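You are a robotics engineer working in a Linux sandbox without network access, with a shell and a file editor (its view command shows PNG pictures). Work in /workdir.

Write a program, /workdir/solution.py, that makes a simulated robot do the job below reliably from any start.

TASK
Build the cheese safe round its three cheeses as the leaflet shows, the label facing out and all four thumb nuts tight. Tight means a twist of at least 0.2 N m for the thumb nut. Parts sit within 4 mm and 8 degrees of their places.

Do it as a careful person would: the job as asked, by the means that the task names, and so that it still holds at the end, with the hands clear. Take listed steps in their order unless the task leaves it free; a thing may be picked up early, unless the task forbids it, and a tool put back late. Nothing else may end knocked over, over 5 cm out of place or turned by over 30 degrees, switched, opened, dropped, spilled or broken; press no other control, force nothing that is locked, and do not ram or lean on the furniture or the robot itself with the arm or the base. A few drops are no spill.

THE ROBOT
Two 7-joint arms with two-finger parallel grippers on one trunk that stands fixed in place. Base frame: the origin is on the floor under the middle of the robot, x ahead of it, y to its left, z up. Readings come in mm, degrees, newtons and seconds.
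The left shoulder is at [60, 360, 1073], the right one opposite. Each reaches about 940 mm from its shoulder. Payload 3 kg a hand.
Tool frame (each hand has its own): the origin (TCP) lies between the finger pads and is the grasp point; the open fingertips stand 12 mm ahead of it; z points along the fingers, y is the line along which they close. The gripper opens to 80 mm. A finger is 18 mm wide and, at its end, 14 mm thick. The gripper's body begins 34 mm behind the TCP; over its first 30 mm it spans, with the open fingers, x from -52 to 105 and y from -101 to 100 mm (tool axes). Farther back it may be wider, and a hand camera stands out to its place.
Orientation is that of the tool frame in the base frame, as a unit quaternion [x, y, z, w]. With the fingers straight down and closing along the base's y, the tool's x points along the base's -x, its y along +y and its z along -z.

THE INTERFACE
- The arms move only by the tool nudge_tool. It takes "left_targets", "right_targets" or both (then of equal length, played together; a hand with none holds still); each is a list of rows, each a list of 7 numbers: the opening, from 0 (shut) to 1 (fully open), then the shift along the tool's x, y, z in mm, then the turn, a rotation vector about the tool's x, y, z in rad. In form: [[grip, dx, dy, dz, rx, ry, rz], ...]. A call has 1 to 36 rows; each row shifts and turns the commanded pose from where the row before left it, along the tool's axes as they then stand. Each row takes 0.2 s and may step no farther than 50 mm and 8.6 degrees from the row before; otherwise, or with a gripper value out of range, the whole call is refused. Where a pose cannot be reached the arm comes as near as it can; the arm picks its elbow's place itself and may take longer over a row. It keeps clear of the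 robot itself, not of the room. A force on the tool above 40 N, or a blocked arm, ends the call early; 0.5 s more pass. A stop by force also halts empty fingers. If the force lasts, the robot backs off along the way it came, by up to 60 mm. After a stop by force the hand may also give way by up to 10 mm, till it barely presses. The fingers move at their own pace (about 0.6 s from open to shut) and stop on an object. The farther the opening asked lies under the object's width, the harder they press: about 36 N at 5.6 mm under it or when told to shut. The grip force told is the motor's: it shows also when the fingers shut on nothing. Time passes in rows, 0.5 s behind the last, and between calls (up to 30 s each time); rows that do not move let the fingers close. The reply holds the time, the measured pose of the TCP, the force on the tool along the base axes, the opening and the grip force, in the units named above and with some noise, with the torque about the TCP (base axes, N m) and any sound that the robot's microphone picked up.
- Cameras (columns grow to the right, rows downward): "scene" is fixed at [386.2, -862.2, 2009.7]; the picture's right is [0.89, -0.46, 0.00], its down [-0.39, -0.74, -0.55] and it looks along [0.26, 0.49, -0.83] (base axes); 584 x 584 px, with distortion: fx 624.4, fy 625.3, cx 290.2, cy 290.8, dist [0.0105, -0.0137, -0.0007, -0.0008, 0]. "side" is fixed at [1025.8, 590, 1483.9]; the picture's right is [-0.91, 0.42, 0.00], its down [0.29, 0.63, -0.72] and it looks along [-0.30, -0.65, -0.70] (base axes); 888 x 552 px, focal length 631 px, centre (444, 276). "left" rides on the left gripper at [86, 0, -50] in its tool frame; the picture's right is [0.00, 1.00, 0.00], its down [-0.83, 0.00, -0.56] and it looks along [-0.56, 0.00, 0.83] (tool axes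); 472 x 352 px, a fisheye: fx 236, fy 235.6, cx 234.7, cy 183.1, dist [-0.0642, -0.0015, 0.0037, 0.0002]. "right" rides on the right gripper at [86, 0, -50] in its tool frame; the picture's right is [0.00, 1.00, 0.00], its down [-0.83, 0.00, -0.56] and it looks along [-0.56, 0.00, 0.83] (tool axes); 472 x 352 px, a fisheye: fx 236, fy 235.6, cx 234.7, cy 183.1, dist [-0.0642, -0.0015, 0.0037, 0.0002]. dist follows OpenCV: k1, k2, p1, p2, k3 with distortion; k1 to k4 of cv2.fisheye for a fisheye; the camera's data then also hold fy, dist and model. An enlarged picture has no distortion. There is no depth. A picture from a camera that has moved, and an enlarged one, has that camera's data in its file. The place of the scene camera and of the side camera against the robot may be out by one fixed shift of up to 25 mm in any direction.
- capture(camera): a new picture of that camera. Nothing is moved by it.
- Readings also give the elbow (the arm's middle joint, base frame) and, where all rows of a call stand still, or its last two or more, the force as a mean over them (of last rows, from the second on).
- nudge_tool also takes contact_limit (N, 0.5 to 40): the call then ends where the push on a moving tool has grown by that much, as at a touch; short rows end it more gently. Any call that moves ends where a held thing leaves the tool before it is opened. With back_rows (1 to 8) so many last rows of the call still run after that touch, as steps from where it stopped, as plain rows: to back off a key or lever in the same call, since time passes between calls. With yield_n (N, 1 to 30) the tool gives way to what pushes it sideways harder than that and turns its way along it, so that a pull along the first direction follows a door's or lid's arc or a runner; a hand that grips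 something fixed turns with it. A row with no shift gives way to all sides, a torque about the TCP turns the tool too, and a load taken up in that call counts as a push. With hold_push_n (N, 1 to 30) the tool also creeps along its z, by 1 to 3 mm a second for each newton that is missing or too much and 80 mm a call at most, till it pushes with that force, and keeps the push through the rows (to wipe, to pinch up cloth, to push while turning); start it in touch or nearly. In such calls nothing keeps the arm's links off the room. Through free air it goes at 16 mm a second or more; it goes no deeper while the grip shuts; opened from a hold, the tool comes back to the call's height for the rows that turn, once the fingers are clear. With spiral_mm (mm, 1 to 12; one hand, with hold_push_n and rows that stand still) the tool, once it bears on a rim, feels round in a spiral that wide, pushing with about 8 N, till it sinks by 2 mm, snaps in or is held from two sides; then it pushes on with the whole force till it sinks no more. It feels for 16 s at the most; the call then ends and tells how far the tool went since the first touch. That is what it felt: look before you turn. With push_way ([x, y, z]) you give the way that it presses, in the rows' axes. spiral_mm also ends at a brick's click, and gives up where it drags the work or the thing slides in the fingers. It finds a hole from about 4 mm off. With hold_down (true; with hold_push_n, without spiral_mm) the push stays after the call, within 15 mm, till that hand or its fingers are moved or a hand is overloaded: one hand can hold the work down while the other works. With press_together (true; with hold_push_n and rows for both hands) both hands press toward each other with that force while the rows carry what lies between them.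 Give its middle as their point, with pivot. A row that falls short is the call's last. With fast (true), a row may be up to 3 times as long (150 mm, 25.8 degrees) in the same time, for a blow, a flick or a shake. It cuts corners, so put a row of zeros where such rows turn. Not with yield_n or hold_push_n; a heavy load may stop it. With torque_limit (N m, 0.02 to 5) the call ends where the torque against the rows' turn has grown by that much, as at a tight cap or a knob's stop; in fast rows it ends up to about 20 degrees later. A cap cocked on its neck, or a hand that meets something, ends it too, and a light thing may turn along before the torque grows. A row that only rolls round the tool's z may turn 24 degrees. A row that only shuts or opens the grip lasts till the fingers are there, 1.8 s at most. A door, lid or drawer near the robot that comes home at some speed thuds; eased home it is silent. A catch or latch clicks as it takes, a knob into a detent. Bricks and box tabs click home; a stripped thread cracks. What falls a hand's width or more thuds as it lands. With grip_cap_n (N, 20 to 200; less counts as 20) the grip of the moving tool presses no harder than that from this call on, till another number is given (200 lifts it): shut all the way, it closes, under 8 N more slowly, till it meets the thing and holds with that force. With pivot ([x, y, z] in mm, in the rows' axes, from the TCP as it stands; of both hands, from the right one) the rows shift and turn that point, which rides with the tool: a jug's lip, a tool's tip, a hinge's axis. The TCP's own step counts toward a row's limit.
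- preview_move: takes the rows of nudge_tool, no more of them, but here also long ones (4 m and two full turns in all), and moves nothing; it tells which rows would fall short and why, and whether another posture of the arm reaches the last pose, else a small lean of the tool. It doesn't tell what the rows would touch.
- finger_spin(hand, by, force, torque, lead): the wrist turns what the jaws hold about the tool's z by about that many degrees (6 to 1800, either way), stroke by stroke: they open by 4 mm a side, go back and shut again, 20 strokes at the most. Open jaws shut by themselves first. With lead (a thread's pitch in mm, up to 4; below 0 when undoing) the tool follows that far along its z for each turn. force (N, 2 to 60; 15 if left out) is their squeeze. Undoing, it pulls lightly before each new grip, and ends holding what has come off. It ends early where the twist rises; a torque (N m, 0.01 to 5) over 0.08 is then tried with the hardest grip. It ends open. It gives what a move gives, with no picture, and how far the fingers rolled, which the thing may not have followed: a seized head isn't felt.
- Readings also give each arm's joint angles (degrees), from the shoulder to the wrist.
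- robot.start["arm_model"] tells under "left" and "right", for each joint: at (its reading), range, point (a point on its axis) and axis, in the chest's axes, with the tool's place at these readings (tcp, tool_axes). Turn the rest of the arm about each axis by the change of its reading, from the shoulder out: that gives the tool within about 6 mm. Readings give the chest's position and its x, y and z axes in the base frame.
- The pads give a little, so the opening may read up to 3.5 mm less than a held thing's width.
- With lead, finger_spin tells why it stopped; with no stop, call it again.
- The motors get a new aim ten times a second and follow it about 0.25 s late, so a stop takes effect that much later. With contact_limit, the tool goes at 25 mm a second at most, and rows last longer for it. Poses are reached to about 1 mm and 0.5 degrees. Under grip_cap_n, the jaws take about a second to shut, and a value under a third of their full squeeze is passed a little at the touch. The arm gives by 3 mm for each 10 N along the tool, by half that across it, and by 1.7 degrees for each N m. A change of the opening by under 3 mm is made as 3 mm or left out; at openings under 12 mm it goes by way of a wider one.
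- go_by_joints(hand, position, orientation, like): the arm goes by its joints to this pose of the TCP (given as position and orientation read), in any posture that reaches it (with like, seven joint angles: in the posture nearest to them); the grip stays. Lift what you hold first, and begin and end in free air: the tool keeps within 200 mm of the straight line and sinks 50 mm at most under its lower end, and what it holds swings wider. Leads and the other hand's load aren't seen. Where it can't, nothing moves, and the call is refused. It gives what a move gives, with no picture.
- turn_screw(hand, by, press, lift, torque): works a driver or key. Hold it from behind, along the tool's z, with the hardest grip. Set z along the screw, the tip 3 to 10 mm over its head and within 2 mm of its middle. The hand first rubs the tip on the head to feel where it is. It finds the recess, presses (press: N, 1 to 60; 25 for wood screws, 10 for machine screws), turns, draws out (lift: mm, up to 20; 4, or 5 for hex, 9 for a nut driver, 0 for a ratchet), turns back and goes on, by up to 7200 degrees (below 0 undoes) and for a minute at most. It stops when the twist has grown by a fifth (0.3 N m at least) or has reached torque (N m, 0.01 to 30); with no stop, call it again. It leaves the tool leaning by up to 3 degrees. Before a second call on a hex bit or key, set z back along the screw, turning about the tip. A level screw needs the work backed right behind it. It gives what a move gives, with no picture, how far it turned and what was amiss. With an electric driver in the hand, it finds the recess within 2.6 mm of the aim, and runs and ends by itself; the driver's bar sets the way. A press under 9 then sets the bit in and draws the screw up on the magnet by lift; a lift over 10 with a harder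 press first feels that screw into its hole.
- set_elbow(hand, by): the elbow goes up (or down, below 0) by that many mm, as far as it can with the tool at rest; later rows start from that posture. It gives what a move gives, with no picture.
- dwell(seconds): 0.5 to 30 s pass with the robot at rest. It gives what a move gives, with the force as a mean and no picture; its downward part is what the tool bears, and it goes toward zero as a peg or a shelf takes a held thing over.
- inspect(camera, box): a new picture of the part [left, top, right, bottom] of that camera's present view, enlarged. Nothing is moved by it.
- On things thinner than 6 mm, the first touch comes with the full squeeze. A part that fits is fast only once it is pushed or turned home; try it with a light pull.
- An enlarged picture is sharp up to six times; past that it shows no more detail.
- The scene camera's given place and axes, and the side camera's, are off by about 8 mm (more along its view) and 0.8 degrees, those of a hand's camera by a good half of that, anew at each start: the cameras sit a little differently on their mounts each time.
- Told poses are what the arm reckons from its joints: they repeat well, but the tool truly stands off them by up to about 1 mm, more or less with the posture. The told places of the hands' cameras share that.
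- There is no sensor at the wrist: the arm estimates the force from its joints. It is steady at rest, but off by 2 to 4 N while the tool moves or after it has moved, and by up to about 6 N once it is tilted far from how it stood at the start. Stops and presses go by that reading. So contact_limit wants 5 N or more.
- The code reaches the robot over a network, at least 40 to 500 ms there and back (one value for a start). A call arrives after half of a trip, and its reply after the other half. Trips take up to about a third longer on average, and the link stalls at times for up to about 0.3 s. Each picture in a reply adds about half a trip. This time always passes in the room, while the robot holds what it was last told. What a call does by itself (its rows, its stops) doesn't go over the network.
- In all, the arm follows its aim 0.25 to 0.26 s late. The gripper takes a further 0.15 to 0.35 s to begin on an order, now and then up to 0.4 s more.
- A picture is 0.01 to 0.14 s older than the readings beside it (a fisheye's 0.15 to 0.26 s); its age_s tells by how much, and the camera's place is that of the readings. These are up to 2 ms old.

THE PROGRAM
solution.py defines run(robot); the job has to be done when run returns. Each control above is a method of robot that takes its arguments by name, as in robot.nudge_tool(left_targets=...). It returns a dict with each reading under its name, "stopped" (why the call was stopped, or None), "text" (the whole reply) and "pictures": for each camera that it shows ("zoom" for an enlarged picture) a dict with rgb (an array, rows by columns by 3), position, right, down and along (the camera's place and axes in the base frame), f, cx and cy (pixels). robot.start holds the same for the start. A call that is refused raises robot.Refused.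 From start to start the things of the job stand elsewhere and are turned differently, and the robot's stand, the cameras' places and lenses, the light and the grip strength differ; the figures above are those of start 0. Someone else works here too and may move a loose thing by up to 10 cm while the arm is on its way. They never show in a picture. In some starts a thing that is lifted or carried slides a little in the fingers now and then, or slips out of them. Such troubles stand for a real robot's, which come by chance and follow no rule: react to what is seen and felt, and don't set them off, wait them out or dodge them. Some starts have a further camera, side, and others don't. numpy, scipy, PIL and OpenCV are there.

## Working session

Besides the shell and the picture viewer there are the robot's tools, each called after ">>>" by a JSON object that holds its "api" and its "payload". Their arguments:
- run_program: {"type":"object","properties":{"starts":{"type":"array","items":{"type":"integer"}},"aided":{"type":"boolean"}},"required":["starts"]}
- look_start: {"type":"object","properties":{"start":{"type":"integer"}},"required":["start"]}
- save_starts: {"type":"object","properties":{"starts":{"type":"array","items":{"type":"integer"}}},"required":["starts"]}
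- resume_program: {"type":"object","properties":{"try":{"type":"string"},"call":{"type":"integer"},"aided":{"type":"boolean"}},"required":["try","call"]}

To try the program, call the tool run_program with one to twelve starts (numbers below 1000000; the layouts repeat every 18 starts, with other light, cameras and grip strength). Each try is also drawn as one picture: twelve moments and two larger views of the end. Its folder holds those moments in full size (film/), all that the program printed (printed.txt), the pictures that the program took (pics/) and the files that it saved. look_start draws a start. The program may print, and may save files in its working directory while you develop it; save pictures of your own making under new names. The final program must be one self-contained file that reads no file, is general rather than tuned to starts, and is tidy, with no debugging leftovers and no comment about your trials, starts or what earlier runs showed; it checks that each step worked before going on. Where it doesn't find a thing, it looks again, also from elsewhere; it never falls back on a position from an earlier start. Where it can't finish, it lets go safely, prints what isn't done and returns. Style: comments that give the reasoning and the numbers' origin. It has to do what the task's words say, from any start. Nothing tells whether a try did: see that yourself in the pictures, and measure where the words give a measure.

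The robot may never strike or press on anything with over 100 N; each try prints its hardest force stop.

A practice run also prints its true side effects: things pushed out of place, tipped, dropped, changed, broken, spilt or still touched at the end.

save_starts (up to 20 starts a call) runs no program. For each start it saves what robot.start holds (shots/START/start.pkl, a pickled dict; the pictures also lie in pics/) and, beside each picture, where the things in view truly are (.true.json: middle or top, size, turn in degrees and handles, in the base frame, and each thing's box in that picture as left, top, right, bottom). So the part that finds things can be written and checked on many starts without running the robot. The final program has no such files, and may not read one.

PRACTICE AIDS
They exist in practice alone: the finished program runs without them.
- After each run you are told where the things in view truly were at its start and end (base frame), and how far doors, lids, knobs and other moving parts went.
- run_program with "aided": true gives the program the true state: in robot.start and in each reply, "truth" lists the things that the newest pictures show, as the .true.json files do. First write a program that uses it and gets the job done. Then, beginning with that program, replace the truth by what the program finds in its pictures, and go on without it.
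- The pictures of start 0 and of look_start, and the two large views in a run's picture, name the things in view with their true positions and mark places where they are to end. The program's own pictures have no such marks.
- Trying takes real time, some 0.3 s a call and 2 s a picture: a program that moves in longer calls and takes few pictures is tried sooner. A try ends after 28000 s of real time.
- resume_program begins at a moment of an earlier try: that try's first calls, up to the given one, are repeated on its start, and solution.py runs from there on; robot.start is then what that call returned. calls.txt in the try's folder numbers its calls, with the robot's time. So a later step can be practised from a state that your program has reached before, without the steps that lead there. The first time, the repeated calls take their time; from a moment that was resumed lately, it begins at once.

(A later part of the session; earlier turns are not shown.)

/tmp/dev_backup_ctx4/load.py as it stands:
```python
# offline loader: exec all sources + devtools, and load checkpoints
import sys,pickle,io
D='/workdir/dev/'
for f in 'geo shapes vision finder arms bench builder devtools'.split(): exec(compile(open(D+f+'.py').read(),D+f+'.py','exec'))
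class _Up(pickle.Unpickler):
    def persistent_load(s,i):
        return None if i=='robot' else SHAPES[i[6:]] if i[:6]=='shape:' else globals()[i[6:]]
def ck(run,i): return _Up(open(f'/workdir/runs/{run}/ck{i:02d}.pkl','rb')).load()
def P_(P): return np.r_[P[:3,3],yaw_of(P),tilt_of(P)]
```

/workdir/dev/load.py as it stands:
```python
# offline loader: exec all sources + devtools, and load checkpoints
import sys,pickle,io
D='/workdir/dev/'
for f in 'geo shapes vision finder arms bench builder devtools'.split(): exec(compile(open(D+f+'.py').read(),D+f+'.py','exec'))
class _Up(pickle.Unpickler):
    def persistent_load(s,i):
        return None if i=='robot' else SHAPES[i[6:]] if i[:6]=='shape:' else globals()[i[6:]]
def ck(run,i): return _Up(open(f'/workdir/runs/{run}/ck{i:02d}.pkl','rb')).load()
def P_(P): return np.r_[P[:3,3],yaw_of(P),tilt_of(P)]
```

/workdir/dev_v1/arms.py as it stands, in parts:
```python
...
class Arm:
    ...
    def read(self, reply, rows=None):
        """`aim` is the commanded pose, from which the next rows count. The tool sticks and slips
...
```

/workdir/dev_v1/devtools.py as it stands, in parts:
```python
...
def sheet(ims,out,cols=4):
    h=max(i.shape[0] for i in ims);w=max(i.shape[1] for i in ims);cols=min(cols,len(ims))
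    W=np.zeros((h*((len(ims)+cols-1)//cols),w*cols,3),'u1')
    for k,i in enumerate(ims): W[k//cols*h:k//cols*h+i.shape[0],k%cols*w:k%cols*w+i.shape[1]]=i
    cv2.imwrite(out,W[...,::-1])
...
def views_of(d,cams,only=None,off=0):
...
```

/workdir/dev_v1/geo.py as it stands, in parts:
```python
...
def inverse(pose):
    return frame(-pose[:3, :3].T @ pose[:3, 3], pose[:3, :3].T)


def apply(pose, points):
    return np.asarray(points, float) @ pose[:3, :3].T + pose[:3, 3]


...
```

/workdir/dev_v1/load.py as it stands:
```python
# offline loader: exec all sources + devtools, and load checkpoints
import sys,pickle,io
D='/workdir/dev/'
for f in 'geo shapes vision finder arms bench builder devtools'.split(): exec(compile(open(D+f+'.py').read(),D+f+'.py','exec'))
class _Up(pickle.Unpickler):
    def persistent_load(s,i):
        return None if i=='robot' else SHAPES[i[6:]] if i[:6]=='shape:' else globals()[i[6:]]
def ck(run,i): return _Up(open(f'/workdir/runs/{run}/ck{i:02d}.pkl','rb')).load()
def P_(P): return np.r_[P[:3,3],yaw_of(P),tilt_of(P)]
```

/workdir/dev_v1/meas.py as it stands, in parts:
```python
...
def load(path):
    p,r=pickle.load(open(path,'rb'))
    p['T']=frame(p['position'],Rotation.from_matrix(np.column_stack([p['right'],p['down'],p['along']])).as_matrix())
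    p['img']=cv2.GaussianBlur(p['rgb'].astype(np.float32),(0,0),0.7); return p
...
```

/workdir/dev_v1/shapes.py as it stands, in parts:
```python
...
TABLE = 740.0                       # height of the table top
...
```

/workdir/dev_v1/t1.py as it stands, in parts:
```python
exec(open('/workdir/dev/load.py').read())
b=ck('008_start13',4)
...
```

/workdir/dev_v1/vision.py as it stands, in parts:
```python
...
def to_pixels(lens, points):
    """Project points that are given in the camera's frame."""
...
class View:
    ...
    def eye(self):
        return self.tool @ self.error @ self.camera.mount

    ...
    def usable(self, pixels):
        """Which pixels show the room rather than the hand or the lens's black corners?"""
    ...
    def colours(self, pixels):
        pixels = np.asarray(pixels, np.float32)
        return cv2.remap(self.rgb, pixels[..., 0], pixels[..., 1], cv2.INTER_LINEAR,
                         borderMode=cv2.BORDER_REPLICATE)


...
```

```bash
cd /workdir; sed -n 1,75p dev/x4.py; ls runs
```

```text
_ALL=[n for n in ['goat cheese','ashed cheese','washed cheese','long panel','short panel','labelled panel']+[f'nut {i}' for i in (1,2,3,4)]]
SKIPS={s:_ALL for s in (21,23)}|{s:_ALL+['roof']+[f'post {i}' for i in (1,2,3,4)] for s in (0,5,2,4)}
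_NAME={'post':'grooved post','nut':'thumb nut','long panel':'long gauze panel','short panel':'short gauze panel','labelled panel':'labelled gauze panel','base':'cheese safe base','roof':'cheese safe roof'}
def _things(R):
    t=R.last.get('truth') or []
    return t['things'] if isinstance(t,dict) else t
def _tr(R,kind,near,skip=()):
    c=[t for t in _things(R) if t['name']==_NAME.get(kind,kind) and all(np.linalg.norm(np.array(t['centre'])-s)>4 for s in skip)]
    return min(c,key=lambda t:np.linalg.norm(np.array(t['centre'])-near)) if c else None
def _s(t): return t and {k:v for k,v in t.items() if k not in('box','size','name')}
def _extra(r): return {k:v for k,v in r.items() if k[:4] not in ('left','ches','text','pict','righ','trut')}
def nuts(b,S):
    arm=b.right; R=b.robot; N=R.note
    def look(tag=''):
        M=np.array(R.last['right_moment']); R.inspect(camera='right',box=[190,130,280,220])
        t=_tr(R,'nut',arm.pose[:3,3]); o=_tr(R,'roof',arm.pose[:3,3])
        N('T',tag,'toolyaw %.1f'%arm.stance(arm.pose)[3],'z %.1f'%arm.pose[2,3],'Mz',M[2],'w',arm.width,'g',arm.squeeze,_s(t),o and o['yaw'])
        return t['yaw'] if t else None
    def back(nut,shut,to=STROKE/2):
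        arm.opening=33.; up=tool_pose(*arm.aim[:2,3],nut.place[2]+NUT_HOLD,yaw_of(arm.aim))
        rows=arm.still(1)+arm.rows([up],5.)+arm.roll(arm.twist(arm.aim)-to); arm.opening=shut; b.play({arm:rows+arm.still(1)})
    def roll(nut,deg,step,still=0):
        seated=b.base.place[2]+EAVES+ROOF; lead=min(deg/360,nut.place[2]-seated)
        b.play({arm:arm.rows([raised(arm.aim,-lead)],1.)+arm.roll(deg,step)+arm.still(still)}); nut.pose=raised(nut.pose,-lead)
    def probe(nut):
        back(nut,0.); look('probe')
        for k in range(3):
            for j in range(3): roll(nut,2,2,2); look('+2')
            b.set_opening(arm,33); look('open'); b.set_opening(arm,0); look('shut')
        for j in range(3): roll(nut,20,4,2); look('+20')
        b.set_opening(arm,33); look('open')
    def spin(nut,**k):
        r=R.finger_spin(hand='right',lead=1.0,**k); arm.read(r); N('SPIN',k,_extra(r),r['text'][:400].replace('\n',' ')); arm.opening=arm.width; look('spun')
        nut.pose=shift(*nut.place[:2],max(arm.pose[2,3]-NUT_HOLD,b.base.place[2]+EAVES+ROOF)); return r
    for i,proto in enumerate({21:'13',23:'42'}[S]):
        N('=====',21+i,'proto',proto)
        nut=b.start_nut(RODS[i]); b.leave(arm); look('started')
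        if i==0: N('TRUTHKEYS',type(R.last.get('truth')),str(R.last.get('truth'))[:600])
        if proto in '13':
            for k in range(7): back(nut,22.); roll(nut,STROKE,23.9); look('stroke')
        if proto=='1':
            done=0
            for k in range(4):
                back(nut,22.); y=look('back')
                for j in range(7):
                    roll(nut,40,10,2); y2=look('+40')
                    done+=abs(wrap(y-y2))<25; y=y2
                    if done>1: break
                if done>1: break
            probe(nut)
        if proto=='3':
            for k in range(3):
                r=spin(nut,by=500,force=15,torque=.3)
                if r['fingers rolled']<490: break
            probe(nut)
        if proto=='4':
            for k in range(11): back(nut,0.); roll(nut,STROKE,23.9,2); look('stroke')
            probe(nut)
        if proto=='2':
            for k in range(4): back(nut,22.); roll(nut,STROKE,23.9); look('stroke')
            for k in range(2):
                r=spin(nut,by=1500,force=25,torque=.25)
                if r['fingers rolled']<1490: break
            probe(nut)
        b.let_go(arm); b.check_base(arm); nut.seat=shift(*RODS[i],EAVES+ROOF); b.look(arm,[nut])
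def _drop(b,arm,part,spot,height,tilt=0,way=(30,0,20)):
    R=b.robot; N=R.note; others=[p.place+(0,0,p.shape.high[2]/2) if not hasattr(p,'c') else p.c for p in b.parts if p is not part]
    goal=b.tool_for(arm,placed(*spot,TABLE+height,yaw_of(b.pose_of(part))))
    if abs(arm.twist(goal))>100: goal=b.tool_for(arm,placed(*spot,TABLE+height,yaw_of(b.pose_of(part))-arm.twist(goal)))
    b.travel(arm,goal)
    cl=b.cloud()
    for yw in (0,40,-40,80,-80,120,-120) if tilt else ():
        g=goal@turn('z',yw)@turn('y',tilt)
        if arm.reaches(g,20) and all(clearance(p,arm.opening,cl,arm.held)>15 for p in arm.route([g],10,5)): b.move({arm:[g]}); break
    kind=part.kind; b.leave(arm); arm.opening=60.; b.play({arm:arm.rows([frame(way)@arm.aim],8.)+arm.still(3)}); N('DROP',kind,spot,height,tilt)
002_start0
003_start0
004_start0
005_start0
005_start11
005_start12
005_start14
005_start2
005_start5
006_start0
007_start0
007_start1
007_start10
007_start13
007_start15
007_start16
007_start3
007_start4
007_start6
007_start7
007_start8
007_start9
008_start0
008_start13
009_start13
010_start13
011_start0
011_start1
011_start11
011_start2
011_start3
011_start5
012_start0
012_start1
012_start11
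012_start2
012_start3
012_start5
013_start0
013_start1
013_start2
013_start3
013_start4
013_start5
014_start18
014_start19
014_start20
014_start21
014_start22
014_start23
015_start0
015_start2
015_start21
015_start23
015_start4
015_start5
```

```bash
cd /workdir; for s in 21 23; do echo == $s; grep -a -E "T (probe|\+2 |open|shut|\+20|spun)|proto|SPIN" runs/015_start$s/log.txt | awk '{ if ($0 ~ /proto/) print "\n" $0; else if ($0 ~ /SPIN/) printf "SPIN; "; else { for(i=1;i<=NF;i++){ if($i=="T") t=$(i+1); if($i=="Mz") m=$(i+1); if($i=="g") g=$(i+1); if($i=="\047yaw\047:") y=$(i+1)}; printf "%s %s g%s y%s; ", t,m,g,y } }'; echo; done; grep -a "fit .* panel" runs/014_start1[89]/log.txt runs/014_start2[01]/log.txt | awk '$0 ~ /610|60[0-9]\.|61[0-9]\./' | cut -c1-190 | head -20
```

```text
== 21

[185 300] ===== 21 proto 1
probe 0.02 g26.9 y111.0,; +2 0.07 g27.0 y111.0,; +2 0.02 g26.7 y111.0,; +2 0.15 g27.1 y111.0,; open 0.08 g0.1 y111.0,; shut 0.09 g27.0 y111.0,; +2 0.1 g27.2 y111.0,; +2 0.06 g26.8 y111.0,; +2 0.18 g27.4 y111.0,; open 0.12 g0.0 y111.0,; shut -0.06 g26.6 y111.0,; +2 0.25 g27.4 y111.0,; +2 0.4 g26.6 y110.0,; +2 0.44 g27.3 y109.0,; open 0.22 g0.1 y108.0,; shut 0.15 g26.9 y108.0,; +20 0.01 g26.9 y105.0,; +20 0.26 g27.2 y105.0,; +20 -0.02 g27.1 y105.0,; open 0.09 g0.1 y105.0,; 
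[288 455] ===== 22 proto 3
SPIN; spun 0.07 g0.1 y-11.0,; SPIN; spun 0.01 g0.0 y-13.0,; SPIN; spun 0.07 g0.0 y-16.0,; probe 0.09 g27.0 y-16.0,; +2 0.12 g27.3 y-16.0,; +2 0.14 g26.9 y-16.0,; +2 0.07 g26.5 y-16.0,; open 0.06 g0.0 y-16.0,; shut 0.14 g27.0 y-16.0,; +2 0.36 g26.9 y-16.0,; +2 0.34 g27.0 y-16.0,; +2 0.42 g27.1 y-16.0,; open 0.15 g0.0 y-16.0,; shut 0.1 g26.5 y-16.0,; +2 0.33 g27.5 y-16.0,; +2 0.36 g27.1 y-16.0,; +2 0.29 g27.0 y-16.0,; open 0.09 g0.0 y-16.0,; shut 0.01 g27.1 y-16.0,; +20 0.1 g27.2 y-16.0,; +20 -0.05 g27.0 y-16.0,; +20 0.05 g27.2 y-16.0,; open -0.07 g0.1 y-16.0,; 
== 23

[192 328] ===== 21 proto 4
probe -0.04 g42.6 y13.0,; +2 -0.05 g43.5 y13.0,; +2 0.06 g43.3 y13.0,; +2 0.05 g42.8 y12.0,; open -0.25 g0.0 y12.0,; shut -0.39 g43.3 y12.0,; +2 -0.25 g43.5 y12.0,; +2 -0.06 g43.1 y12.0,; +2 -0.2 g43.1 y12.0,; open -0.31 g0.0 y12.0,; shut -0.41 g42.9 y12.0,; +2 -0.15 g43.2 y12.0,; +2 -0.27 g42.9 y12.0,; +2 -0.31 g43.5 y12.0,; open -0.19 g0.0 y12.0,; shut -0.37 g42.7 y12.0,; +20 -0.1 g43.1 y12.0,; +20 0.39 g42.6 y12.0,; +20 -0.25 g42.8 y12.0,; open -0.18 g0.1 y12.0,; 
[285 492] ===== 22 proto 2
SPIN; spun -0.18 g0.1 y12.0,; probe -0.14 g42.7 y12.0,; +2 -0.25 g43.6 y12.0,; +2 -0.22 g42.8 y12.0,; +2 -0.28 g42.6 y12.0,; open -0.3 g0.1 y12.0,; shut -0.3 g43.1 y12.0,; +2 -0.35 g43.1 y12.0,; +2 -0.29 g43.4 y12.0,; +2 -0.28 g42.9 y12.0,; open -0.29 g0.0 y12.0,; shut -0.28 g43.5 y12.0,; +2 -0.34 g42.8 y12.0,; +2 -0.28 g43.0 y12.0,; +2 -0.3 g42.8 y12.0,; open -0.28 g0.1 y12.0,; shut -0.28 g43.4 y12.0,; +20 -0.31 g43.3 y12.0,; +20 -0.17 g42.6 y12.0,; +20 -0.21 g43.2 y12.0,; open -0.22 g0.0 y12.0,; 
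runs/014_start19/log.txt:[316 523]   fit long panel  sup 0.63 d [-0.66 -1.98  0.42 -0.72 -0.47  0.17] at [611.16 -19.09 788.95  89.98   1.16]
runs/014_start19/log.txt:[351 581]   fit short panel  sup 0.62 d [ 2.11 -1.39 -0.26 -0.14 -0.21  0.08] at [610.51 -16.56 787.58  89.98   0.67]
runs/014_start19/log.txt:[388 644]   fit short panel  sup 0.63 d [ 1.25 -0.97  0.17 -0.   -0.28  0.29] at [611.86 -19.44 788.84  90.39   0.41]
runs/014_start19/log.txt:[423 699]   fit labelled panel  sup 0.65 d [ 3.35 -1.23 -0.7   0.03 -0.39  0.24] at [612.62 -17.69 789.76  90.63   0.15]
runs/014_start19/log.txt:[447 736]   fit labelled panel  sup 0.60 d [ 0.35  0.71 -0.12 -0.1   0.28 -0.23] at [ 606.09 -428.84  760.12   88.02    0.3 ]
runs/014_start20/log.txt:[257 392]   fit long panel  sup 0.58 d [ 4.5  -0.4   0.92 -0.49 -0.18 -0.05] at [610.9  -16.12 790.4   90.09   0.67]
runs/014_start20/log.txt:[292 446]   fit short panel  sup 0.61 d [ 3.37  0.01  0.66 -0.26 -0.13 -0.06] at [610.09 -16.26 789.47  89.94   0.34]
runs/014_start20/log.txt:[329 506]   fit short panel  sup 0.64 d [ 4.34 -0.82  0.54 -0.26 -0.2  -0.08] at [609.74 -16.07 789.85  89.89   0.26]
runs/014_start20/log.txt:[364 558]   fit labelled panel  sup 0.69 d [ 3.16  0.06 -0.35  0.2  -0.2  -0.03] at [608.79 -16.79 790.68  89.98   0.39]
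runs/014_start20/log.txt:[388 592]   fit labelled panel  sup 0.72 d [-1.49 -0.2   1.51 -0.68  0.55  0.24] at [ 610.19 -437.3   761.71   85.4     0.87]
runs/014_start21/log.txt:[249 380]   fit long panel  sup 0.75 d [-5.1  -0.08 -0.85 -0.04  0.5  -0.05] at [608.66 -14.7  790.75 -90.2    0.35]
runs/014_start21/log.txt:[286 439]   fit short panel  sup 0.78 d [-4.01  0.23 -0.64  0.07  0.33 -0.17] at [609.48 -15.84 789.47 -90.3    0.48]
runs/014_start21/log.txt:[321 492]   fit short panel  sup 0.75 d [-4.15  0.15 -0.35  0.06  0.49 -0.18] at [610.42 -17.18 790.03 -90.06   0.21]
runs/014_start21/log.txt:[358 548]   fit labelled panel  sup 0.78 d [-5.11 -0.06 -0.6   0.03  0.51 -0.06] at [610.73 -14.49 788.94 -89.76   0.84]
runs/014_start21/log.txt:[382 580]   fit labelled panel  sup 0.76 d [ 2.64 -1.15 -0.4   0.06 -0.04  0.4 ] at [ 602.74 -452.68  759.63  -92.98    0.07]
```

```bash
cd /workdir; cat > /tmp/edge.py <<'E'
exec(open('/workdir/dev/load.py').read())
ims=[]
for run in ['014_start18','014_start19','014_start20','014_start21','014_start22','014_start23','012_start11','012_start3']:
    b=ck(run,1); cams={a.name:a.camera for a in b.arms}
    V=views_of('/workdir/runs/'+run,cams,range(0,30))
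    V=[v for v in V.values() if v.lens.get('model')=='fisheye']
    xs,ys=np.arange(470,1000,2.),np.arange(-800,600,2.)
    G=np.stack(np.meshgrid(xs,ys,TABLE,indexing='ij'),-1)[:,:,0]; acc=np.zeros((*G.shape[:2],3)); tot=np.zeros(G.shape[:2])+1e-15
    for v in V:
        seen=apply(inverse(v.eye()),G.reshape(-1,3)); px=to_pixels(v.lens,seen).reshape(*G.shape[:2],2); d=np.linalg.norm(seen,axis=1).reshape(G.shape[:2])
        w=v.usable(px)*(seen[:,2].reshape(d.shape)>5)*(300/d)**10; acc+=w[...,None]*v.colours(px); tot+=w
    im=(acc/tot[...,None]).clip(0,255).astype('u1')
    im[int((547-470)/2),::4]=(255,0,0); im=np.ascontiguousarray(im[::-1,::-1]); cv2.putText(im,run,(3,12),0,.4,(255,255,0)); ims.append(im)
sheet(ims,'/tmp/edge.png',2)
E
python3 /tmp/edge.py
```

```text
(no output)
```

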